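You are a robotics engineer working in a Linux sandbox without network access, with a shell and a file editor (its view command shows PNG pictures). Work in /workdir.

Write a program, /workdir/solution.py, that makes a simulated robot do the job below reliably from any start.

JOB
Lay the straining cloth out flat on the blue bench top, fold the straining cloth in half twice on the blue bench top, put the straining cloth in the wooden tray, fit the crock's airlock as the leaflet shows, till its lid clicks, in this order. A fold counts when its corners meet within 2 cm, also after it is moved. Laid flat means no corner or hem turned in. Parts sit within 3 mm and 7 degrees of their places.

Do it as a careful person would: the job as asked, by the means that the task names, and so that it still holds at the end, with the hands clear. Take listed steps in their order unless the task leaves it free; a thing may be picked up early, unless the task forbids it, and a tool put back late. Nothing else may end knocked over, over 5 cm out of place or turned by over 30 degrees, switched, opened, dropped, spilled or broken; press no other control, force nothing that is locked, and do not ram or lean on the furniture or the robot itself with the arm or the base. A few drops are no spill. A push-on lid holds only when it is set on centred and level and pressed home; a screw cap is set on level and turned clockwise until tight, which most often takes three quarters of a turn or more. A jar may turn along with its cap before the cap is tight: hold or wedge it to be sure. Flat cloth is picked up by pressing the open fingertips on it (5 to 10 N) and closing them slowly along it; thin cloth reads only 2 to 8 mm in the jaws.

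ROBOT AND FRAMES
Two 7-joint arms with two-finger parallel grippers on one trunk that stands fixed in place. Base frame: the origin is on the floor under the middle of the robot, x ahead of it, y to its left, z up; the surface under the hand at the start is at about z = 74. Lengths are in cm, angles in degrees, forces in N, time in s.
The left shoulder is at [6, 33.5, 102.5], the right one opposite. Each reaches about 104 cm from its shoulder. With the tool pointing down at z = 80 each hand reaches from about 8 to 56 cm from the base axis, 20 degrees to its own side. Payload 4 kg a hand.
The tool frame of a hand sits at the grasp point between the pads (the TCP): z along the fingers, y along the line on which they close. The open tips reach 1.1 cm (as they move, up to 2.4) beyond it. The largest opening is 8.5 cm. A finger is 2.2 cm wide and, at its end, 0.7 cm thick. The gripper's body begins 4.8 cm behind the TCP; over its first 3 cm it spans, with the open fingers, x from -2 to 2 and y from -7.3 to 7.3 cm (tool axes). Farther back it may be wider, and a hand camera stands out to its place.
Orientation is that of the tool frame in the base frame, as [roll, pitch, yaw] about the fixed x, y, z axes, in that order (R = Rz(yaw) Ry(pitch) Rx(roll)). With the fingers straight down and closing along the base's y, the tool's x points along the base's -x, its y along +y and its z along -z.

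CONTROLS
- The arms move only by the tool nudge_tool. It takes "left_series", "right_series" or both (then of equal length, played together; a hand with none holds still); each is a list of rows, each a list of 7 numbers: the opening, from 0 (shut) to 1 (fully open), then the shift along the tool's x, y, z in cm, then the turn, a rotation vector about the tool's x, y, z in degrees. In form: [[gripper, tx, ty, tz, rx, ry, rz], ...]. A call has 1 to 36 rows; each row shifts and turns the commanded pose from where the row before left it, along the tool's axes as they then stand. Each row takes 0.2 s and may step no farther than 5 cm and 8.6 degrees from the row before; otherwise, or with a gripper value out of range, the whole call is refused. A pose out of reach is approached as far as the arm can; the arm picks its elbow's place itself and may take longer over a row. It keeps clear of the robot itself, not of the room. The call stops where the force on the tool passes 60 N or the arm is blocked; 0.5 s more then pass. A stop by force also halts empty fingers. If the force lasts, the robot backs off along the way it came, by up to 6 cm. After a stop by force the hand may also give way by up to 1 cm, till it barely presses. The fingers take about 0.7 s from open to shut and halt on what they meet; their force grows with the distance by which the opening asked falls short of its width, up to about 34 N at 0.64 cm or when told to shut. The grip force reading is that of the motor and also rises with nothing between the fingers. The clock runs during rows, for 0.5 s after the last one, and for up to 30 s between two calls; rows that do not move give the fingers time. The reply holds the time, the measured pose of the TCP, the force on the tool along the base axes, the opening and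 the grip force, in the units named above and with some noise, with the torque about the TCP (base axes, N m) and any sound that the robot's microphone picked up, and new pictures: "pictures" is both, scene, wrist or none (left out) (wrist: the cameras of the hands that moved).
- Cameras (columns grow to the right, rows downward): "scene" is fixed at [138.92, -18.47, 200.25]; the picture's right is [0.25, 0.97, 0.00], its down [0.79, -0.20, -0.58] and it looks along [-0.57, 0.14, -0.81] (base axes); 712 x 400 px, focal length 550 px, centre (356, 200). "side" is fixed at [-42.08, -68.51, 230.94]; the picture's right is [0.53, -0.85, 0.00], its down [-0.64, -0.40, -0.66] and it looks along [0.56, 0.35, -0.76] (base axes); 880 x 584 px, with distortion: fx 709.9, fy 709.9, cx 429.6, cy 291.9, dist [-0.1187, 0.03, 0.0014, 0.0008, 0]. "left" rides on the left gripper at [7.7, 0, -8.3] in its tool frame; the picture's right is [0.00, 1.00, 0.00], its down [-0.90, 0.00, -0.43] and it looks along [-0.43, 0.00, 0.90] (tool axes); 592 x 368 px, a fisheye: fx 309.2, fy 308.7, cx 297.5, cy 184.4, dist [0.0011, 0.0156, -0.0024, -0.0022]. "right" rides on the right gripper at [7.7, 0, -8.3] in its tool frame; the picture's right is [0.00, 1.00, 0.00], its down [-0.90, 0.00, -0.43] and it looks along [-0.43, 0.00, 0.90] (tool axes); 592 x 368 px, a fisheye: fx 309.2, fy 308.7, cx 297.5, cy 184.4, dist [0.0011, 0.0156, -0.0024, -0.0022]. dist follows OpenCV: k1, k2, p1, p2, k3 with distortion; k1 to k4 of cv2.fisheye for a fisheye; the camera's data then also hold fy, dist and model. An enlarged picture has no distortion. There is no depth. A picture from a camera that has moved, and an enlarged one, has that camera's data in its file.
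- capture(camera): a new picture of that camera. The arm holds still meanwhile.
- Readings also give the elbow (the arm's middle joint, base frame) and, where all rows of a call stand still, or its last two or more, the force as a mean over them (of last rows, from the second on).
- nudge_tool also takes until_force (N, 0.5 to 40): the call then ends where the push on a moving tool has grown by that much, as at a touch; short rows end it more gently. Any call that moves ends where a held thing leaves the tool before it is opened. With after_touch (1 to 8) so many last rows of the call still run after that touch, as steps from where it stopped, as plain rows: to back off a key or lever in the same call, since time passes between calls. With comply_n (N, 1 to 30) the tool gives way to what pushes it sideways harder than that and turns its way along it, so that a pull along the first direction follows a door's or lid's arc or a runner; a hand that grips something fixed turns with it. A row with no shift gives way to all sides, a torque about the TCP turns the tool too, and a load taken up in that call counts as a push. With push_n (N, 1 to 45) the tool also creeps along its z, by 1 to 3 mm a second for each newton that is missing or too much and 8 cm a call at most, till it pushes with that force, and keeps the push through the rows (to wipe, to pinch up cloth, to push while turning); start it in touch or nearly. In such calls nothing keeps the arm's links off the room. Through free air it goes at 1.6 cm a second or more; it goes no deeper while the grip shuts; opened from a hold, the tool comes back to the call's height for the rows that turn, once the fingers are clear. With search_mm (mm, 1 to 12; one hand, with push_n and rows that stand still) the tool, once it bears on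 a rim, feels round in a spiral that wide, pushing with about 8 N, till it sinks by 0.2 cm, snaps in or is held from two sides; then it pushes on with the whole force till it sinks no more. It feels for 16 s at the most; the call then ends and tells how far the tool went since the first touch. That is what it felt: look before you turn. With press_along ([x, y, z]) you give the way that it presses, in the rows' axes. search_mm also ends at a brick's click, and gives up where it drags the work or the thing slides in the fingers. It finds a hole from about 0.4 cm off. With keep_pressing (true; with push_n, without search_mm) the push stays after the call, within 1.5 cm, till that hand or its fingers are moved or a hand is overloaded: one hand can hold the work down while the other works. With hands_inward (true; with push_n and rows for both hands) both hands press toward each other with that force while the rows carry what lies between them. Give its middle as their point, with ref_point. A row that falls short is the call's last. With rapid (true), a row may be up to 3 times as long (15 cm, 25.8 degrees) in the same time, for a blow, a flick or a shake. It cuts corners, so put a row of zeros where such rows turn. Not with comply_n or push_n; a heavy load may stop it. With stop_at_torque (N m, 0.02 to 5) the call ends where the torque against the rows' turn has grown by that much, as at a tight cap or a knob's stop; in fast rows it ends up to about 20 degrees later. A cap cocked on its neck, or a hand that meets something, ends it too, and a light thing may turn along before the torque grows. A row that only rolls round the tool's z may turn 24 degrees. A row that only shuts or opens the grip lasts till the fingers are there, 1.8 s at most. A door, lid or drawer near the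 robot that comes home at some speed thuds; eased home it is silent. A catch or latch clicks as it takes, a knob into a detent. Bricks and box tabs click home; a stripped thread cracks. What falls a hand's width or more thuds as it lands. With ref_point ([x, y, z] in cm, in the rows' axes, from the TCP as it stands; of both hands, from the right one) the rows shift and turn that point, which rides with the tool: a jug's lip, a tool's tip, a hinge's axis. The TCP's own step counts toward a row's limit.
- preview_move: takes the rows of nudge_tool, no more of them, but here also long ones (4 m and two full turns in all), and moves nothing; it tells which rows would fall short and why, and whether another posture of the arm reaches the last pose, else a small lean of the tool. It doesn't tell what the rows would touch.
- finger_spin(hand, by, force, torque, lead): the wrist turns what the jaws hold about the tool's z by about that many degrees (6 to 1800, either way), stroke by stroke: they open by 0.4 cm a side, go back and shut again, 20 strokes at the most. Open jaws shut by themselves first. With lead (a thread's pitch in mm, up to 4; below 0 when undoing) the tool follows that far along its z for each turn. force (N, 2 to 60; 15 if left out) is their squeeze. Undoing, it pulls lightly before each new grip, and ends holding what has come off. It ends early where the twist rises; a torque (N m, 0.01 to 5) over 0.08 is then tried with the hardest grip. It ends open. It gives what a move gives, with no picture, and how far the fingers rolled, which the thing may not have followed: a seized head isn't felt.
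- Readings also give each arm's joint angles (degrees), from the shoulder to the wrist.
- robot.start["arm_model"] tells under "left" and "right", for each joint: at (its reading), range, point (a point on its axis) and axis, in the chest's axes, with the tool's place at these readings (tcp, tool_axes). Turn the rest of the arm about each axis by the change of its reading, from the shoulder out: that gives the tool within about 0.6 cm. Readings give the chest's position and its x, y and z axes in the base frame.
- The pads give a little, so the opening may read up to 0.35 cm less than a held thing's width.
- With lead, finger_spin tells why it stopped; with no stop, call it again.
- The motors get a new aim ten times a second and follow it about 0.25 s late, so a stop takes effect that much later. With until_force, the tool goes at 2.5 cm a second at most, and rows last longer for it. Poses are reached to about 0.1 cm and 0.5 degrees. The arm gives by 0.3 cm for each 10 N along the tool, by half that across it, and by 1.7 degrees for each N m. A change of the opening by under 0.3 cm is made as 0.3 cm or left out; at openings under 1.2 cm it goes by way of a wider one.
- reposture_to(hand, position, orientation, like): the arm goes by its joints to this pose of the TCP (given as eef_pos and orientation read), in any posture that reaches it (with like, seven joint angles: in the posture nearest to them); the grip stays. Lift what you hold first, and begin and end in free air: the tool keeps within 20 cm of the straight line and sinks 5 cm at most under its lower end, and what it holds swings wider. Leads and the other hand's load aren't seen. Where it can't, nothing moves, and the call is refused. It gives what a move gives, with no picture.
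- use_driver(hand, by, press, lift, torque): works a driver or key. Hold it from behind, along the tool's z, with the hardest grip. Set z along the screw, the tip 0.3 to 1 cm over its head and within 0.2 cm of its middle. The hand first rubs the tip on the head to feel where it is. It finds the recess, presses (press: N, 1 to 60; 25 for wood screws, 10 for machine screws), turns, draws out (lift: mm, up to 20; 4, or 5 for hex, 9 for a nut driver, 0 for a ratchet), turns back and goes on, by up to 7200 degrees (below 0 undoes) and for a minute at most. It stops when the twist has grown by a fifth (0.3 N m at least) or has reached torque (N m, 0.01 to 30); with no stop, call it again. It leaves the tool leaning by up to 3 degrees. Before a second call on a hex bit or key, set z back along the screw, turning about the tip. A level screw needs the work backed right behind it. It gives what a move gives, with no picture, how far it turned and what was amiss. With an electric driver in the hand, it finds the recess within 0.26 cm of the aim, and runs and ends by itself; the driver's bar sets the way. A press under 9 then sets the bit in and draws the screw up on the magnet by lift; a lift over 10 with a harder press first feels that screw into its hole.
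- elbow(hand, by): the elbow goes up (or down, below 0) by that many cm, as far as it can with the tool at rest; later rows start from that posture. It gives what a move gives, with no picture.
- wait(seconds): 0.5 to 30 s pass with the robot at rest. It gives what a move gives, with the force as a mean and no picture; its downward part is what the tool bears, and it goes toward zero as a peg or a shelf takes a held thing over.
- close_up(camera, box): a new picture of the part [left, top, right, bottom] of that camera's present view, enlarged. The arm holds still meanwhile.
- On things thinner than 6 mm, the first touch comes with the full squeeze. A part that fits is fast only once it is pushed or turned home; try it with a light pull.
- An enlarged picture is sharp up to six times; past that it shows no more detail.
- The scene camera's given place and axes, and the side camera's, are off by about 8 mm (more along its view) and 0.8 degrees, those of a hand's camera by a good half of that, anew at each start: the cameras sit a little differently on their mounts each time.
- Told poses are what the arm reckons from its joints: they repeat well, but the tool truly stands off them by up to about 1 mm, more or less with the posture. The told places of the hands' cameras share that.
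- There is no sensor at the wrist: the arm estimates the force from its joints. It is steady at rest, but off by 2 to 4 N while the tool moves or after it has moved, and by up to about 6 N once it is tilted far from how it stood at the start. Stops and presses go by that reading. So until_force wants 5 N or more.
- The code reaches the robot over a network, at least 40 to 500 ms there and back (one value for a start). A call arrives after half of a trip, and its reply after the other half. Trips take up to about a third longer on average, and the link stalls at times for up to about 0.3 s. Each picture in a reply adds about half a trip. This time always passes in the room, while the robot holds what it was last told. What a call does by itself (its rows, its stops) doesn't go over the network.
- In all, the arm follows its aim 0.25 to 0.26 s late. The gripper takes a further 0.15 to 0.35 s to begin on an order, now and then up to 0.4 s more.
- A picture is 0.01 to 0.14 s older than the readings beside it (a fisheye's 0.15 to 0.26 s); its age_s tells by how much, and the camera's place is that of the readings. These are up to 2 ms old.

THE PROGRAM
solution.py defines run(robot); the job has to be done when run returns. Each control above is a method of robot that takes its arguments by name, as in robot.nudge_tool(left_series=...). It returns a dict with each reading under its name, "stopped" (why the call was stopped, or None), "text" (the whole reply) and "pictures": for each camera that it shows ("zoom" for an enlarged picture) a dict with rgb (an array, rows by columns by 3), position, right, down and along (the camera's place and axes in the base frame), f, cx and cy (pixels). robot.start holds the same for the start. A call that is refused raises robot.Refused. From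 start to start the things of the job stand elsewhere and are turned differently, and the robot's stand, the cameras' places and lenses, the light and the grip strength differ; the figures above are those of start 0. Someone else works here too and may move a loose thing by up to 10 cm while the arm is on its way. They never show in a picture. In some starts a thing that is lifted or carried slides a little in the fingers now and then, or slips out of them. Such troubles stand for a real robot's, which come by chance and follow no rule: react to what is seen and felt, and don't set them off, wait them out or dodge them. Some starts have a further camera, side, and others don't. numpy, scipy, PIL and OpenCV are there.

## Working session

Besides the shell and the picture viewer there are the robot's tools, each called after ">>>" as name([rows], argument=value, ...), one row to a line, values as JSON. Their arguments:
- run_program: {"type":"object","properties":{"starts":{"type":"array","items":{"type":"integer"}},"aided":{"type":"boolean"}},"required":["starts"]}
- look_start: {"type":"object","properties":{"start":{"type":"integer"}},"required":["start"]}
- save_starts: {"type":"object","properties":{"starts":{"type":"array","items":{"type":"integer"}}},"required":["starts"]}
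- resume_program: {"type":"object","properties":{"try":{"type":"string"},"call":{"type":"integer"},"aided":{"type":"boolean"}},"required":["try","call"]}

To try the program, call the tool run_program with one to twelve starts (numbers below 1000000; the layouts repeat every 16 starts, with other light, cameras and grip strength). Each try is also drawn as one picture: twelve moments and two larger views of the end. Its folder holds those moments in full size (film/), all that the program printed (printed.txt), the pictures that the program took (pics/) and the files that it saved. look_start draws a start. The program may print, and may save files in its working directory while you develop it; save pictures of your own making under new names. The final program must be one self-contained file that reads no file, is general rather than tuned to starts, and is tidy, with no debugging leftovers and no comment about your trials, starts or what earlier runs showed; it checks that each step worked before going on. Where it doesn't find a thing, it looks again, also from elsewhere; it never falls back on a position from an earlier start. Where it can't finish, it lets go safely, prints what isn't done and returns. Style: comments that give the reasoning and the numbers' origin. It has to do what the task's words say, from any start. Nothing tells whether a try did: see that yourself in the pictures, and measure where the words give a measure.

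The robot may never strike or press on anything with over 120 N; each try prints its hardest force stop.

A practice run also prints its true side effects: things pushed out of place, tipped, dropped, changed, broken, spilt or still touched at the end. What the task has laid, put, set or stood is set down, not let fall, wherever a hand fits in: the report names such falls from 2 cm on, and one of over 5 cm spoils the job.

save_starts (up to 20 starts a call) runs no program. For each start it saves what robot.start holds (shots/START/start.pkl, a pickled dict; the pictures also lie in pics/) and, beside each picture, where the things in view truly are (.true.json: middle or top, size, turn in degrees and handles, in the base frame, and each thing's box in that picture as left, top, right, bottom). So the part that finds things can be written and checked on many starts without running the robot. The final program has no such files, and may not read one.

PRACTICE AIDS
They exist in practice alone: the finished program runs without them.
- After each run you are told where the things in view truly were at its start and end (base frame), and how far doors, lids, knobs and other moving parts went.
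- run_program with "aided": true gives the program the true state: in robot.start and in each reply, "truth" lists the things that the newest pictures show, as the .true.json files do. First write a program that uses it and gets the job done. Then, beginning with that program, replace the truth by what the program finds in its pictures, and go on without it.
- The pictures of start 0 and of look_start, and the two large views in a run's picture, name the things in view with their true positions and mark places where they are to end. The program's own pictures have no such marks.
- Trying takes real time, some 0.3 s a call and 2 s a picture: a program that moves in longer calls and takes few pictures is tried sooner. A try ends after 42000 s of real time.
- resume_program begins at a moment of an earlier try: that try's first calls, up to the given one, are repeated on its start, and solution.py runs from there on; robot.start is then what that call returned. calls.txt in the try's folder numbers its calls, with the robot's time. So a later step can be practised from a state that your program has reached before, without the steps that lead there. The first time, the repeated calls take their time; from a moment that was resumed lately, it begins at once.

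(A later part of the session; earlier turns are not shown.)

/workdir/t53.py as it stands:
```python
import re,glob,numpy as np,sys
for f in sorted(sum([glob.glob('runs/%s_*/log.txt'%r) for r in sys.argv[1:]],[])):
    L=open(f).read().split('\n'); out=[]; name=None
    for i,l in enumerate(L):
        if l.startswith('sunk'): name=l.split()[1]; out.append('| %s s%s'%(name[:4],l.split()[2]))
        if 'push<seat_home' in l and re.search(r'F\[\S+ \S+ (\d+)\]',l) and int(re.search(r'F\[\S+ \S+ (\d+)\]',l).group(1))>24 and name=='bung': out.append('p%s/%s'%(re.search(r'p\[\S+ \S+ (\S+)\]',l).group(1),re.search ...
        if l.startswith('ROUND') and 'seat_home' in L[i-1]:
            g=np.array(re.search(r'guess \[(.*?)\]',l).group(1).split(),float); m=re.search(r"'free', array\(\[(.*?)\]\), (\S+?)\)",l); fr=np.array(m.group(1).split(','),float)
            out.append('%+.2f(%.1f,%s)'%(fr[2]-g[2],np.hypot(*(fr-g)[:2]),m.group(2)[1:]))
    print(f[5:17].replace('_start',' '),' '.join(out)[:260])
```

>>> run_program(starts=[304,306,307,308,310,311,314,315,316,317,322,327], aided=true)

```text
start 304: the program ran to its end; ended at 737 s after 348 calls; force stops 0; side effects: none; picture: runs/037_start304/film.png
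truly, at the start (base frame, cm): straining cloth middle [51.3, -13.0, 76.1], its own corners [[45.2, -5.8, 74.1], [41.5, -16.4, 74.7], [50.7, -24.7, 74.1], [53.1, -5.4, 75.2]], 23% lying open; blue bench top top [72.0, -9.9, 74.0], turned -90.0 degrees; wooden tray top [65.3, -36.8, 74.4], turned -82.0 degrees; cider crock middle [62.9, 17.5, 81.6], turned -142.0 degrees; green neck ring middle [42.8, 41.3, 74.5], turned -165.0 degrees; rubber bung middle [54.8, 31.9, 75.4], turned 73.0 degrees; airlock cup middle [47.1, 22.2, 77.5], turned 139.0 degrees; yellow float middle [61.8, 4.2, 76.0], turned -25.0 degrees; red airlock lid middle [57.8, 41.7, 75.1], turned 44.0 degrees; wooden tray middle [65.3, -36.8, 75.7], turned -82.0 degrees; drilled block middle [45.5, 31.1, 75.5], turned -90.0 degrees
truly, at the end (base frame, cm): straining cloth middle [66.3, -36.0, 74.8], its own corners [[72.8, -25.5, 74.9], [73.2, -25.6, 74.9], [72.3, -25.0, 74.6], [72.8, -25.7, 74.5]], 26% lying open; blue bench top top [72.0, -9.9, 74.0], turned -90.0 degrees; wooden tray top [65.4, -37.1, 74.4], turned -82.0 degrees; cider crock middle [62.9, 17.5, 81.6], turned -142.0 degrees; green neck ring middle [63.0, 17.5, 87.3], turned -105.0 degrees; rubber bung middle [63.0, 17.4, 89.0], turned 71.0 degrees; airlock cup middle [63.0, 17.4, 91.7], turned 152.0 degrees; yellow float middle [63.0, 17.4, 93.6], turned -40.0 degrees; red airlock lid middle [63.0, 17.4, 95.1], turned 43.0 degrees; drilled block middle [45.5, 31.1, 75.5], turned -90.0 degrees; wooden tray middle [65.4, -37.1, 75.7], turned -82.0 degrees; airlock leaflet middle [87.3, 25.0, 87.3], turned -104.0 degrees

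start 306: the program ran to its end; ended at 668 s after 342 calls; force stops 0; side effects: none; picture: runs/037_start306/film.png
truly, at the start (base frame, cm): straining cloth middle [54.4, -10.2, 76.0], its own corners [[45.7, -6.3, 74.1], [44.2, -15.3, 77.3], [58.0, -20.3, 74.1], [63.6, 2.7, 74.1]], 29% lying open; blue bench top top [72.0, -4.9, 74.0], turned -90.0 degrees; wooden tray top [60.4, -44.0, 74.4], turned -63.0 degrees; cider crock middle [74.3, 15.8, 81.6], turned 157.0 degrees; green neck ring middle [55.9, 20.1, 74.5], turned 99.0 degrees; rubber bung middle [60.6, 29.5, 75.4], turned -63.0 degrees; airlock cup middle [50.2, 14.8, 75.7], turned 83.0 degrees; yellow float middle [64.0, 35.2, 76.0], turned 131.0 degrees; red airlock lid middle [62.7, 42.4, 75.1], turned -14.0 degrees; drilled block middle [45.5, 36.1, 75.5], turned -90.0 degrees; wooden tray middle [60.4, -44.0, 75.7], turned -63.0 degrees
truly, at the end (base frame, cm): straining cloth middle [61.4, -42.9, 74.8], its own corners [[66.0, -31.2, 74.7], [65.8, -31.4, 74.8], [66.1, -32.0, 75.0], [65.8, -31.0, 74.5]], 26% lying open; blue bench top top [72.0, -4.9, 74.0], turned -90.0 degrees; wooden tray top [60.8, -44.0, 74.4], turned -63.0 degrees; cider crock middle [74.3, 15.8, 81.6], turned 157.0 degrees; green neck ring middle [74.4, 15.7, 87.3], turned 54.0 degrees; rubber bung middle [74.4, 15.8, 89.0], turned -62.0 degrees; airlock cup middle [74.3, 15.8, 91.7], turned 76.0 degrees; yellow float middle [74.4, 15.7, 93.6], turned 127.0 degrees; red airlock lid middle [74.3, 15.8, 95.1], turned -3.0 degrees; drilled block middle [45.5, 36.1, 75.5], turned -90.0 degrees; wooden tray middle [60.8, -44.0, 75.7], turned -63.0 degrees

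start 307: the program ran to its end; ended at 688 s after 333 calls; force stops 0; side effects: none; picture: runs/037_start307/film.png
truly, at the start (base frame, cm): straining cloth middle [57.8, -1.9, 76.2], its own corners [[50.2, 4.1, 74.1], [47.2, -5.3, 76.2], [59.1, -11.5, 74.1], [57.9, 4.8, 76.3]], 23% lying open; blue bench top top [72.0, -4.9, 74.0], turned -90.0 degrees; wooden tray top [62.3, -39.1, 74.4], turned -114.0 degrees; cider crock middle [71.4, 21.3, 81.6], turned -75.0 degrees; green neck ring middle [47.1, 11.1, 74.5], turned 108.0 degrees; rubber bung middle [60.1, 36.0, 75.4], turned -54.0 degrees; airlock cup middle [64.5, 46.6, 77.5], turned 21.0 degrees; yellow float middle [51.4, 26.3, 76.0], turned -74.0 degrees; red airlock lid middle [53.3, 46.1, 75.1], turned -59.0 degrees; drilled block middle [45.5, 36.1, 75.5], turned -90.0 degrees
truly, at the end (base frame, cm): straining cloth middle [63.3, -39.9, 74.8], its own corners [[74.7, -35.0, 74.7], [74.9, -34.8, 74.8], [74.7, -34.9, 75.0], [74.8, -35.0, 74.5]], 26% lying open; blue bench top top [72.0, -4.9, 74.0], turned -90.0 degrees; wooden tray top [62.4, -39.8, 74.4], turned -114.0 degrees; cider crock middle [71.5, 21.3, 81.6], turned -75.0 degrees; green neck ring middle [71.4, 21.3, 87.3], turned 108.0 degrees; rubber bung middle [71.5, 21.3, 89.0], turned -55.0 degrees; airlock cup middle [71.5, 21.3, 91.7], turned 22.0 degrees; yellow float middle [71.5, 21.3, 93.6], turned -76.0 degrees; red airlock lid middle [71.5, 21.3, 95.1], turned -36.0 degrees; drilled block middle [45.5, 36.1, 75.5], turned -90.0 degrees; wooden tray middle [62.4, -39.8, 75.7], turned -114.0 degrees

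start 308: the program ran to its end; ended at 808 s after 361 calls; force stops 0; side effects: none; picture: runs/037_start308/film.png
truly, at the start (base frame, cm): straining cloth middle [55.4, 0.8, 75.9], its own corners [[48.2, 7.1, 74.1], [43.9, -2.7, 75.1], [55.7, -9.5, 74.1], [66.9, 6.8, 74.1]], 29% lying open; blue bench top top [72.0, 0.1, 74.0], turned -90.0 degrees; wooden tray top [57.8, -32.9, 74.4], turned -94.0 degrees; cider crock middle [73.3, 20.7, 81.6], turned 149.0 degrees; green neck ring middle [50.2, 16.3, 74.5], turned -139.0 degrees; rubber bung middle [69.1, 45.4, 75.4], turned -175.0 degrees; airlock cup middle [59.9, 31.8, 77.5], turned -69.0 degrees; yellow float middle [58.6, 25.2, 76.0], turned -151.0 degrees; red airlock lid middle [56.1, 43.5, 75.1], turned -17.0 degrees; drilled block middle [45.5, 41.1, 75.5], turned -90.0 degrees; wooden tray middle [57.8, -32.9, 75.7], turned -94.0 degrees
truly, at the end (base frame, cm): straining cloth middle [58.8, -32.6, 74.8], its own corners [[67.2, -23.7, 75.6], [67.2, -24.0, 75.4], [66.4, -22.8, 74.7], [67.0, -23.1, 74.5]], 26% lying open; blue bench top top [72.0, 0.1, 74.0], turned -90.0 degrees; wooden tray top [58.1, -33.1, 74.4], turned -93.0 degrees; cider crock middle [73.3, 20.7, 81.6], turned 149.0 degrees; green neck ring middle [73.3, 20.6, 87.3], turned -139.0 degrees; rubber bung middle [73.2, 20.7, 89.0], turned 128.0 degrees; airlock cup middle [73.2, 20.6, 91.7], turned -61.0 degrees; yellow float middle [73.2, 20.6, 93.6], turned -141.0 degrees; red airlock lid middle [73.2, 20.6, 95.1], turned -20.0 degrees; drilled block middle [45.5, 41.1, 75.5], turned -90.0 degrees; wooden tray middle [58.1, -33.1, 75.7], turned -93.0 degrees

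start 310: the program ran to its end; ended at 1216 s after 536 calls; force stops 0; side effects: none; picture: runs/037_start310/film.png
truly, at the start (base frame, cm): straining cloth middle [53.9, -1.6, 76.0], its own corners [[45.5, 1.9, 74.1], [44.0, -8.4, 75.9], [57.1, -10.2, 74.2], [64.2, 11.7, 74.1]], 28% lying open; blue bench top top [67.0, 0.1, 74.0], turned -90.0 degrees; wooden tray top [58.8, -30.5, 74.4], turned -84.0 degrees; cider crock middle [63.5, 31.7, 81.6], turned -44.0 degrees; green neck ring middle [36.4, 32.9, 74.5], turned -104.0 degrees; rubber bung middle [34.9, 20.5, 75.4], turned 149.0 degrees; airlock cup middle [44.6, 32.6, 77.5], turned 96.0 degrees; yellow float middle [37.0, 25.7, 76.0], turned -63.0 degrees; red airlock lid middle [47.3, 14.7, 75.1], turned 80.0 degrees; drilled block middle [40.5, 41.1, 75.5], turned -90.0 degrees; wooden tray middle [58.8, -30.5, 75.7], turned -84.0 degrees; airlock leaflet middle [88.2, 38.5, 87.3], turned -85.0 degrees
truly, at the end (base frame, cm): straining cloth middle [45.1, -13.1, 74.4], its own corners [[31.9, 2.0, 69.1], [31.8, -31.3, 74.0], [49.6, -18.2, 75.1], [66.6, -1.0, 74.1]], 62% lying open; blue bench top top [67.0, 0.1, 74.0], turned -90.0 degrees; wooden tray top [59.8, -30.3, 74.4], turned -84.0 degrees; cider crock middle [63.5, 31.7, 81.6], turned -44.0 degrees; green neck ring middle [63.6, 31.8, 87.3], turned -133.0 degrees; rubber bung middle [63.6, 31.7, 89.0], turned 104.0 degrees; airlock cup middle [63.5, 31.6, 91.7], turned 149.0 degrees; yellow float middle [63.5, 31.6, 93.6], turned -97.0 degrees; red airlock lid middle [63.5, 31.6, 95.1], turned 90.0 degrees; wooden tray middle [59.8, -30.3, 75.7], turned -84.0 degrees; drilled block middle [40.5, 41.1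, 75.5], turned -90.0 degrees; airlock leaflet middle [88.2, 38.5, 87.3], turned -85.0 degrees

start 311: the program ran to its end; ended at 1260 s after 597 calls; force stops 0; side effects: none; picture: runs/037_start311/film.png
truly, at the start (base frame, cm): straining cloth middle [58.1, 9.5, 76.1], its own corners [[50.3, 13.6, 74.1], [47.1, 5.1, 75.0], [62.4, -2.1, 74.1], [58.1, 13.6, 77.2]], 24% lying open; blue bench top top [77.0, 5.1, 74.0], turned -90.0 degrees; wooden tray top [70.4, -31.6, 74.4], turned -63.0 degrees; cider crock middle [70.5, 38.8, 81.6], turned -137.0 degrees; green neck ring middle [56.1, 38.1, 74.5], turned 173.0 degrees; rubber bung middle [54.8, 57.6, 75.4], turned 16.0 degrees; airlock cup middle [55.3, 25.8, 75.7], turned -164.0 degrees; yellow float middle [57.1, 21.6, 76.0], turned 119.0 degrees; red airlock lid middle [67.2, 55.3, 75.1], turned -23.0 degrees; drilled block middle [50.5, 46.1, 75.5], turned -90.0 degrees
truly, at the end (base frame, cm): straining cloth middle [64.9, -7.3, 74.5], its own corners [[78.5, 6.8, 74.3], [65.5, -18.1, 79.4], [64.9, -15.5, 74.9], [78.5, 5.7, 74.1]], 46% lying open; blue bench top top [77.0, 5.1, 74.0], turned -90.0 degrees; wooden tray top [70.8, -31.4, 74.4], turned -63.0 degrees; cider crock middle [70.5, 38.8, 81.6], turned -137.0 degrees; green neck ring middle [70.5, 38.7, 87.3], turned -156.0 degrees; rubber bung middle [70.5, 38.8, 89.0], turned 16.0 degrees; airlock cup middle [70.5, 38.9, 91.7], turned -49.0 degrees; yellow float middle [70.5, 39.0, 93.6], turned 109.0 degrees; red airlock lid middle [70.5, 38.9, 95.1], turned -28.0 degrees; drilled block middle [50.5, 46.1, 75.5], turned -90.0 degrees; wooden tray middle [70.8, -31.4, 75.7], turned -63.0 degrees

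start 314: the program ran to its end; ended at 887 s after 412 calls; force stops 0; side effects: none; picture: runs/037_start314/film.png
truly, at the start (base frame, cm): straining cloth middle [57.2, 2.2, 76.0], its own corners [[51.5, 8.8, 74.1], [46.3, 0.5, 74.7], [57.9, -9.2, 74.1], [69.0, 9.3, 74.1]], 25% lying open; blue bench top top [72.0, 0.1, 74.0], turned -90.0 degrees; wooden tray top [69.7, -39.5, 74.4], turned -66.0 degrees; cider crock middle [72.6, 26.8, 81.6], turned -67.0 degrees; green neck ring middle [42.8, 49.8, 74.5], turned -159.0 degrees; rubber bung middle [57.8, 42.0, 75.4], turned -81.0 degrees; airlock cup middle [43.1, 27.0, 77.5], turned -169.0 degrees; yellow float middle [69.7, 47.9, 76.0], turned 98.0 degrees; red airlock lid middle [59.3, 29.2, 75.1], turned -7.0 degrees; drilled block middle [45.5, 41.1, 75.5], turned -90.0 degrees; wooden tray middle [69.7, -39.5, 75.7], turned -66.0 degrees
truly, at the end (base frame, cm): straining cloth middle [70.1, -39.3, 74.8], its own corners [[74.2, -27.7, 74.8], [73.8, -27.8, 74.9], [74.7, -27.6, 74.9], [74.8, -27.3, 74.7]], 26% lying open; blue bench top top [72.0, 0.1, 74.0], turned -90.0 degrees; wooden tray top [69.9, -39.8, 74.4], turned -66.0 degrees; cider crock middle [72.6, 26.8, 81.6], turned -67.0 degrees; green neck ring middle [72.7, 26.8, 87.3], turned -129.0 degrees; rubber bung middle [72.7, 26.9, 89.0], turned -82.0 degrees; airlock cup middle [72.7, 26.9, 91.7], turned 163.0 degrees; yellow float middle [72.8, 26.9, 93.6], turned 97.0 degrees; red airlock lid middle [72.7, 26.9, 95.1], turned -30.0 degrees; drilled block middle [45.5, 41.1, 75.5], turned -90.0 degrees; wooden tray middle [69.9, -39.8, 75.7], turned -66.0 degrees

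start 315: the program ran to its end; ended at 704 s after 357 calls; force stops 0; side effects: none; picture: runs/037_start315/film.png
truly, at the start (base frame, cm): straining cloth middle [50.9, -17.3, 76.0], its own corners [[44.8, -9.6, 74.1], [40.7, -20.8, 75.3], [51.9, -28.4, 74.1], [67.4, -10.0, 74.1]], 28% lying open; blue bench top top [67.0, -14.9, 74.0], turned -90.0 degrees; wooden tray top [53.0, -43.3, 74.4], turned -102.0 degrees; cider crock middle [69.7, 7.4, 81.6], turned -26.0 degrees; green neck ring middle [46.3, 34.5, 74.5], turned 172.0 degrees; rubber bung middle [57.3, 34.2, 75.4], turned -58.0 degrees; airlock cup middle [49.8, -0.1, 77.5], turned 157.0 degrees; yellow float middle [57.2, 24.3, 76.0], turned 123.0 degrees; red airlock lid middle [49.4, 8.1, 75.1], turned 70.0 degrees; drilled block middle [40.5, 26.1, 75.5], turned -90.0 degrees
truly, at the end (base frame, cm): straining cloth middle [55.8, -43.6, 75.0], its own corners [[64.2, -35.5, 74.8], [64.3, -35.8, 74.5], [64.2, -35.2, 75.3], [64.1, -35.3, 75.1]], 25% lying open; blue bench top top [67.0, -14.9, 74.0], turned -90.0 degrees; wooden tray top [53.1, -43.5, 74.4], turned -101.0 degrees; cider crock middle [69.7, 7.3, 81.6], turned -26.0 degrees; green neck ring middle [69.7, 7.4, 87.3], turned 112.0 degrees; rubber bung middle [69.8, 7.3, 89.0], turned -58.0 degrees; airlock cup middle [69.8, 7.3, 91.7], turned 156.0 degrees; yellow float middle [69.8, 7.3, 93.6], turned 127.0 degrees; red airlock lid middle [69.8, 7.3, 95.1], turned 68.0 degrees; drilled block middle [40.5, 26.1, 75.5], turned -90.0 degrees; wooden tray middle [53.1, -43.5, 75.7], turned -101.0 degrees; airlock leaflet middle [89.9, 25.1, 87.3], turned -90.0 degrees

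start 316: the program ran to its end; ended at 622 s after 317 calls; force stops 0; side effects: none; picture: runs/037_start316/film.png
truly, at the start (base frame, cm): straining cloth middle [65.4, -8.4, 76.0], its own corners [[58.0, -1.4, 74.1], [53.0, -10.4, 75.5], [65.7, -21.6, 74.1], [77.4, -1.4, 74.1]], 29% lying open; blue bench top top [77.0, -9.9, 74.0], turned -90.0 degrees; wooden tray top [73.8, -43.1, 74.4], turned -89.0 degrees; cider crock middle [72.3, 18.3, 81.6], turned -85.0 degrees; green neck ring middle [58.4, 27.7, 74.5], turned -6.0 degrees; rubber bung middle [59.2, 17.2, 75.4], turned 114.0 degrees; airlock cup middle [71.9, 37.9, 77.5], turned 16.0 degrees; yellow float middle [47.8, 37.1, 76.0], turned 102.0 degrees; red airlock lid middle [60.5, 44.2, 75.1], turned 139.0 degrees; drilled block middle [50.5, 31.1, 75.5], turned -90.0 degrees; wooden tray middle [73.8, -43.1, 75.7], turned -89.0 degrees
truly, at the end (base frame, cm): straining cloth middle [75.4, -43.2, 74.7], its own corners [[83.4, -33.5, 74.7], [83.7, -33.9, 74.7], [83.3, -34.2, 75.0], [83.7, -33.6, 74.5]], 26% lying open; blue bench top top [77.0, -9.9, 74.0], turned -90.0 degrees; wooden tray top [74.2, -43.4, 74.4], turned -89.0 degrees; cider crock middle [72.3, 18.3, 81.6], turned -85.0 degrees; green neck ring middle [72.3, 18.3, 87.3], turned -5.0 degrees; rubber bung middle [72.2, 18.3, 89.0], turned 145.0 degrees; airlock cup middle [72.2, 18.3, 91.7], turned 22.0 degrees; yellow float middle [72.1, 18.3, 93.6], turned 170.0 degrees; red airlock lid middle [72.2, 18.3, 95.1], turned 150.0 degrees; drilled block middle [50.5, 31.1, 75.5], turned -90.0 degrees; wooden tray middle [74.2, -43.4, 75.7], turned -89.0 degrees

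start 317: the program ran to its end; ended at 683 s after 326 calls; force stops 0; side effects: none; picture: runs/037_start317/film.png
truly, at the start (base frame, cm): straining cloth middle [49.6, -8.1, 76.0], its own corners [[42.3, -3.0, 74.1], [39.2, -12.9, 74.6], [50.9, -17.3, 74.1], [59.8, -2.0, 74.1]], 26% lying open; blue bench top top [67.0, -4.9, 74.0], turned -90.0 degrees; wooden tray top [62.3, -40.5, 74.4], turned -105.0 degrees; cider crock middle [67.6, 15.7, 81.6], turned -119.0 degrees; green neck ring middle [52.9, 8.3, 74.5], turned -54.0 degrees; rubber bung middle [36.0, 28.5, 75.4], turned -149.0 degrees; airlock cup middle [57.7, 29.1, 77.5], turned -47.0 degrees; yellow float middle [58.7, 52.3, 76.0], turned -109.0 degrees; red airlock lid middle [49.8, 30.2, 75.1], turned 48.0 degrees; drilled block middle [40.5, 36.1, 75.5], turned -90.0 degrees; wooden tray middle [62.3, -40.5, 75.7], turned -105.0 degrees
truly, at the end (base frame, cm): straining cloth middle [62.7, -41.0, 74.8], its own corners [[73.4, -34.6, 74.6], [73.5, -34.5, 74.7], [73.4, -34.5, 74.9], [73.2, -34.3, 74.5]], 26% lying open; blue bench top top [67.0, -4.9, 74.0], turned -90.0 degrees; wooden tray top [62.2, -40.9, 74.4], turned -105.0 degrees; cider crock middle [67.6, 15.7, 81.6], turned -119.0 degrees; green neck ring middle [67.6, 15.6, 87.3], turned -54.0 degrees; rubber bung middle [67.6, 15.7, 89.0], turned 137.0 degrees; airlock cup middle [67.6, 15.7, 91.7], turned -45.0 degrees; yellow float middle [67.5, 15.6, 93.6], turned -126.0 degrees; red airlock lid middle [67.6, 15.7, 95.1], turned 24.0 degrees; drilled block middle [40.5, 36.1, 75.5], turned -90.0 degrees; wooden tray middle [62.2, -40.9, 75.7], turned -105.0 degrees; airlock leaflet middle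 [87.6, 29.4, 87.3], turned -93.0 degrees

start 322: the program ran to its end; ended at 773 s after 384 calls; force stops 0; side effects: none; picture: runs/037_start322/film.png
truly, at the start (base frame, cm): straining cloth middle [54.4, -10.2, 76.0], its own corners [[45.7, -6.3, 74.1], [44.2, -15.3, 77.3], [58.0, -20.3, 74.1], [63.6, 2.7, 74.1]], 29% lying open; blue bench top top [72.0, -4.9, 74.0], turned -90.0 degrees; wooden tray top [60.4, -44.0, 74.4], turned -63.0 degrees; cider crock middle [74.3, 15.8, 81.6], turned 157.0 degrees; green neck ring middle [55.9, 20.1, 74.5], turned 99.0 degrees; rubber bung middle [60.6, 29.5, 75.4], turned -63.0 degrees; airlock cup middle [50.2, 14.8, 75.7], turned 83.0 degrees; yellow float middle [64.0, 35.2, 76.0], turned 131.0 degrees; red airlock lid middle [62.7, 42.4, 75.1], turned -14.0 degrees; drilled block middle [45.5, 36.1, 75.5], turned -90.0 degrees
truly, at the end (base frame, cm): straining cloth middle [61.2, -43.2, 74.8], its own corners [[64.7, -31.4, 74.7], [64.7, -31.5, 74.8], [64.8, -31.3, 75.0], [65.1, -31.1, 74.5]], 26% lying open; blue bench top top [72.0, -4.9, 74.0], turned -90.0 degrees; wooden tray top [61.0, -44.0, 74.4], turned -63.0 degrees; cider crock middle [74.3, 15.8, 81.6], turned 157.0 degrees; green neck ring middle [74.4, 15.8, 87.3], turned 64.0 degrees; rubber bung middle [74.3, 15.8, 89.0], turned -62.0 degrees; airlock cup middle [74.2, 15.8, 91.7], turned 75.0 degrees; yellow float middle [74.2, 15.8, 93.6], turned 145.0 degrees; red airlock lid middle [74.2, 15.8, 95.1], turned -8.0 degrees; drilled block middle [45.5, 36.1, 75.5], turned -90.0 degrees; wooden tray middle [61.0, -44.0, 75.7], turned -63.0 degrees

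start 327: the program ran to its end; ended at 699 s after 319 calls; force stops 0; side effects: none; picture: runs/037_start327/film.png
truly, at the start (base frame, cm): straining cloth middle [58.1, 9.5, 76.1], its own corners [[50.3, 13.6, 74.1], [47.1, 5.1, 75.0], [62.4, -2.1, 74.1], [58.1, 13.5, 77.2]], 24% lying open; blue bench top top [77.0, 5.1, 74.0], turned -90.0 degrees; wooden tray top [70.4, -31.6, 74.4], turned -63.0 degrees; cider crock middle [70.5, 38.8, 81.6], turned -137.0 degrees; green neck ring middle [56.1, 38.1, 74.5], turned 173.0 degrees; rubber bung middle [54.9, 57.5, 75.4], turned 16.0 degrees; airlock cup middle [55.3, 25.8, 75.7], turned -164.0 degrees; yellow float middle [57.1, 21.6, 76.0], turned 119.0 degrees; red airlock lid middle [67.2, 55.2, 75.1], turned -23.0 degrees; drilled block middle [50.5, 46.1, 75.5], turned -90.0 degrees
truly, at the end (base frame, cm): straining cloth middle [73.1, -29.5, 75.0], its own corners [[75.8, -18.7, 74.7], [76.4, -18.6, 74.7], [76.3, -18.5, 74.8], [77.0, -18.6, 74.5]], 24% lying open; blue bench top top [77.0, 5.1, 74.0], turned -90.0 degrees; wooden tray top [70.7, -31.8, 74.4], turned -63.0 degrees; cider crock middle [70.5, 38.8, 81.6], turned -137.0 degrees; green neck ring middle [70.5, 38.7, 87.3], turned -156.0 degrees; rubber bung middle [70.6, 38.8, 89.0], turned 16.0 degrees; airlock cup middle [70.6, 38.8, 91.7], turned 26.0 degrees; yellow float middle [70.6, 38.7, 93.6], turned 120.0 degrees; red airlock lid middle [70.6, 38.8, 95.1], turned -30.0 degrees; drilled block middle [50.5, 46.1, 75.5], turned -90.0 degrees; wooden tray middle [70.7, -31.8, 75.7], turned -63.0 degrees
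```

```bash
cd /workdir; python3 t54.py 037; echo; python3 t56.py 037 | cut -c1-210; echo; python3 t53.py 037; echo; grep -E 'Trouble|Laying|Fitting|missed|CLOTH FAILED|Stopped' runs/037_*/log.txt | cut -c1-170
```

```text
037_start304  D39 far-true [+0.3 -0.2] was-true0 [+0.1 -0.1] pull 2.3 lowdx 0.4 drag 0.0 lower +0.2 top-low [+0.2 -0.6] spread 1.1
037_start306  D34 far-true [+0.3 -0. ] was-true0 [+0. -0.] pull 2.4 lowdx 0.3 drag 0.0 lower +0.1 top-low [+0.3 -0.2] spread 1.1
037_start307  D34 far-true [+0.3 -0.3] was-true0 [+0.1 -0.2] pull 2.5 lowdx 0.0 drag 0.0 lower +0.4 top-low [-0.5 -0.2] spread 0.8
037_start308  D39 far-true [+0.7 -0.3] was-true0 [-0.1 +0.1] pull 2.4 lowdx 0.5 drag 0.0 lower -0.1 top-low [+0.4 -1.2] spread 1.7
037_start311  D39 far-true [-0.4 +0.5] was-true0 [+0.1 -0. ] pull 2.4 lowdx 0.4 drag 0.1 lower -1.1 top-low [-0.6 -0.5] spread 1.0
037_start314  D34 far-true [+0.4 +0.1] was-true0 [+0.3 +0.1] pull 2.5 lowdx 0.1 drag 0.0 lower +0.3 top-low [-0.2 -0.1] spread 1.1
037_start315  D39 far-true [-0.  -0.1] was-true0 [+0.4 +0. ] pull 2.3 lowdx 0.2 drag 0.1 lower +0.1 top-low [-0.6 +0.2] spread 0.9
037_start316  D34 far-true [+0.9 -0.5] was-true0 [+0.1 -0.2] pull 2.3 lowdx 0.1 drag 0.0 lower +0.2 top-low [+0.2 -0.2] spread 0.9
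037_start317  D34 far-true [+0.4 -0.2] was-true0 [-0.  -0.2] pull 2.5 lowdx 0.1 drag 0.0 lower +0.4 top-low [+0.  -0.5] spread 1.0
037_start322  D34 far-true [+0.5 +0.3] was-true0 [+0.2 -0.5] pull 2.7 lowdx 0.1 drag -0.0 lower +0.1 top-low [-0.2 -0.1] spread 0.5
037_start327  D34 far-true [+0.1 -0. ] was-true0 [-0.  -0.1] pull 2.4 lowdx 0.4 drag 0.0 lower +0.2 top-low [+0.  -0.1] spread 0.6

037_start304  D34 miss [+1.3 +0.8 +0.4 +0.2] top-far [-0.0 +0.1] lower [+0.1 +0.3] pull [+2.3 +2.1] | far-true [+0.0 +0.2] top-low x[-0.3 +0.4] y[+0.2 +0.3]
037_start306  D39 miss [+0.5 +1.0 +0.4 +1.7] top-far [+0.8 +0.1] lower [+0.0 +0.3] pull [+2.2 +2.4] | far-true [+0.0 -0.1] top-low x[+0.3 -0.4] y[-0.3 -0.5]
037_start307  D39 miss [+0.5 +0.9 +0.1 +1.1] top-far [+0.0 -0.1] lower [+0.6 +0.5] pull [+1.5 +2.4] | far-true [+0.8 +0.0] top-low x[+0.2 +0.2] y[+0.0 -0.1]
037_start308  D34 miss [+1.4 +1.0 +0.7 +0.7] top-far [+0.3 +0.5] lower [-0.0 -0.0] pull [+2.5 +2.4] | far-true [+0.2 -0.0] top-low x[-0.6 +0.2] y[+0.4 +0.4]
037_start310  D39 miss [+0.4 +3.4 +0.3 +3.5] top-far [+2.3 +2.3] lower [-0.6 -0.6] pull [+2.0 +2.5] | far-true [+0.2 +0.3] top-low x[-2.9 -2.3] y[+0.0 -0.3]
037_start310  D39 miss [+0.5 +3.1 +0.7 +3.8] top-far [+2.1 +2.5] lower [-0.2 -1.0] pull [+1.8 +2.2] | far-true [+0.0 +0.0] top-low x[-3.2 -3.0] y[+0.7 +0.6]
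037_start310  D39 miss [+0.5 +3.6 -0.1 +3.5] top-far [+2.5 +1.8] lower [-0.8 +0.0] pull [+1.4 +1.4] | far-true [+0.4 +0.8] top-low x[-2.9 -2.4] y[+0.0 -0.2]
037_start311  D34 miss [+1.5 +0.5 +0.5 +0.5] top-far [+0.6 +0.6] lower [-0.3 -0.4] pull [+3.2 +2.4] | far-true [-0.3 +0.1] top-low x[-0.1 +0.1] y[+0.1 +0.3]
037_start314  D39 miss [+0.6 +3.2 +0.5 +3.6] top-far [+2.9 +2.6] lower [-1.1 -1.0] pull [+2.1 +2.0] | far-true [+0.3 +0.0] top-low x[-2.8 -2.8] y[-0.4 -0.5]
037_start314  D39 miss [+1.1 +0.9 +0.4 +0.9] top-far [+0.6 +0.9] lower [-0.1 -0.5] pull [+1.9 +2.0] | far-true [+0.3 +0.1] top-low x[-0.4 -1.1] y[-0.1 +0.0]
037_start315  D34 miss [+1.5 +0.2 +0.4 +1.0] top-far [+1.1 -0.2] lower [-0.6 +0.3] pull [+2.9 +1.6] | far-true [-0.5 +0.1] top-low x[+0.3 +0.0] y[-0.2 +0.2]
037_start316  D39 miss [+0.2 +1.0 +0.0 +1.1] top-far [+0.1 +0.1] lower [+0.4 +0.4] pull [+2.3 +2.2] | far-true [+0.2 +0.3] top-low x[+0.2 +0.7] y[+0.0 -0.3]
037_start317  D39 miss [+0.6 +0.5 +0.3 +1.0] top-far [+0.6 -0.0] lower [-0.1 +0.3] pull [+2.7 +2.4] | far-true [+0.1 -0.1] top-low x[+0.4 -0.1] y[-0.4 -0.2]
037_start322  D39 miss [+0.7 +0.3 +0.1 +1.0] top-far [+0.4 +0.6] lower [+0.1 -0.5] pull [+2.0 +1.7] | far-true [+0.5 +0.1] top-low x[+0.0 -0.3] y[-0.1 +0.1]
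037_start327  D39 miss [+0.8 +0.8 +0.3 +1.2] top-far [+1.0 +0.1] lower [-0.4 +0.3] pull [+2.2 +2.2] | far-true [+0.2 +0.2] top-low x[-0.1 +0.4] y[+0.2 +0.3]

037 304 | ring s2.38 +0.04(0.1,.77) | bung s0.6 p91.7/30 +0.22(0.0,.88) p92.9/41 +0.03(0.1,.88) | cup s1.18 | cup s2.18 +0.02(0.0,.86) | floa s3.08 +0.14(0.1,.93) | lid s0.48 +0.01(0.1,.79)
037 306 | ring s2.42 -0.06(0.1,.8) | bung s1.59 p91.5/29 -0.24(0.1,.86) p92.8/39 -0.08(0.0,.87) | cup s0.16 | cup s2.25 -0.26(0.1,.85) | floa s2.86 -0.07(0.1,.92) | lid s0.6 -0.31(0.0,.79)
037 307 | ring s2.39 -0.06(0.0,.77) | bung s1.48 p91.7/30 -0.01(0.1,.86) p92.9/37 +0.06(0.0,.86) | cup s2.2 -0.03(0.0,.86) | floa s2.98 +0.04(0.0,.91) | lid s0.48 -0.07(0.2,.74)
037 308 | ring s2.37 -0.06(0.1,.78) | bung s1.48 p91.6/30 -0.05(0.0,.86) p93.0/39 -0.01(0.1,.87) | cup s2.19 +0.03(0.1,.81) | floa s2.9 +0.18(0.0,.92) | lid s0.48 +0.00(0.1,.78)
037 310 | ring s2.29 -0.02(0.0,.7) | bung s0.73 p91.5/30 -0.13(0.0,.88) p92.8/39 -0.09(0.1,.89) | cup s2.21 -0.17(0.0,.86) | floa s2.97 -0.04(0.1,.92) | lid s0.5 -0.07(0.0,.77)
037 311 | ring s2.29 -0.23(0.0,.78) | bung s0.75 p91.5/30 -0.17(0.1,.88) p92.8/40 -0.36(0.1,.88) | cup s2.2 -0.18(0.1,.86) | floa s2.92 -0.10(0.1,.9) | lid s0.51 -0.29(0.1,.78)
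037 314 | ring s2.31 +0.05(0.1,.77) | bung s1.42 p91.6/29 +0.13(0.1,.88) p93.0/40 +0.00(0.0,.87) | cup s2.19 +0.09(0.1,.86) | floa s2.99 +0.05(0.0,.9) | lid s0.37 +0.00(0.0,.79)
037 315 | ring s2.38 -0.14(0.1,.78) | bung s0.92 p91.6/30 -0.18(0.1,.87) p92.8/39 -0.28(0.0,.87) | cup s0.03 | cup s1.77 -0.27(0.1,.81) | floa s2.9 -0.09(0.1,.93) | lid s0.54 -0.48(0.0,.77)
037 316 | ring s2.4 -0.13(0.0,.79) | bung s1.56 p91.6/29 +0.05(0.1,.89) p92.9/38 -0.18(0.1,.87) | cup s2.19 -0.16(0.1,.88) | floa s2.96 +0.05(0.0,.92) | lid s0.5 -0.49(0.1,.75)
037 317 | ring s2.39 -0.10(0.0,.77) | bung s1.56 p91.6/30 -0.04(0.0,.87) p93.0/40 -0.08(0.0,.87) | cup s2.21 +0.04(0.1,.81) | floa s2.94 +0.08(0.1,.9) | lid s0.5 -0.04(0.0,.77)
037 322 | ring s2.31 -0.10(0.1,.8) | bung s1.49 p91.6/30 -0.01(0.1,.88) p92.9/39 +0.06(0.0,.87) | cup s-0.19 | cup s-0.19 | cup s0.09 | cup s-0.23 | cup s-0.23 | cup s-0.22 | cup s2.21 +0.04(0.1,.88) | floa s3.02 +0.17(0.0,.9) | lid s0.51 +0.03(0.0,.75)
037 327 | ring s2.33 +0.10(0.1,.78) | bung s0.6 p91.7/30 +0.49(0.1,.88) p93.0/39 +0.05(0.1,.88) | cup s1.99 +0.08(0.1,.85) | floa s3.03 +0.21(0.1,.91) | lid s0.46 -0.01(0.0,.78)

runs/037_start307/log.txt:Fitting the airlock: a move was stopped: stopped in row 12 (left hand): the held thing left the tool; the commanded pose 
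runs/037_start308/log.txt:Fitting the airlock: the fingers missed the bung
runs/037_start310/log.txt:Trouble with the cloth after 420 s: the corners of the fold do not meet.
runs/037_start310/log.txt:Trouble with the cloth after 646 s: the corners of the fold do not meet.
runs/037_start310/log.txt:Trouble with the cloth after 868 s: the corners of the fold do not meet.
runs/037_start310/log.txt:CLOTH FAILED Traceback (most recent call last):
runs/037_start311/log.txt:The fingers missed a corner.
runs/037_start311/log.txt:Trouble with the cloth after 441 s: the fold has a pleat.
runs/037_start311/log.txt:CLOTH FAILED Traceback (most recent call last):
runs/037_start311/log.txt:crock 0.61 lid 0.88 block 0.55 float 0.31 Fitting the airlock: the seat of the cup is not to be seen
runs/037_start314/log.txt:The fingers missed a corner.
runs/037_start314/log.txt:Trouble with the cloth after 278 s: the corners of the fold do not meet.
runs/037_start322/log.txt:Fitting the airlock: the cup does not go in
```

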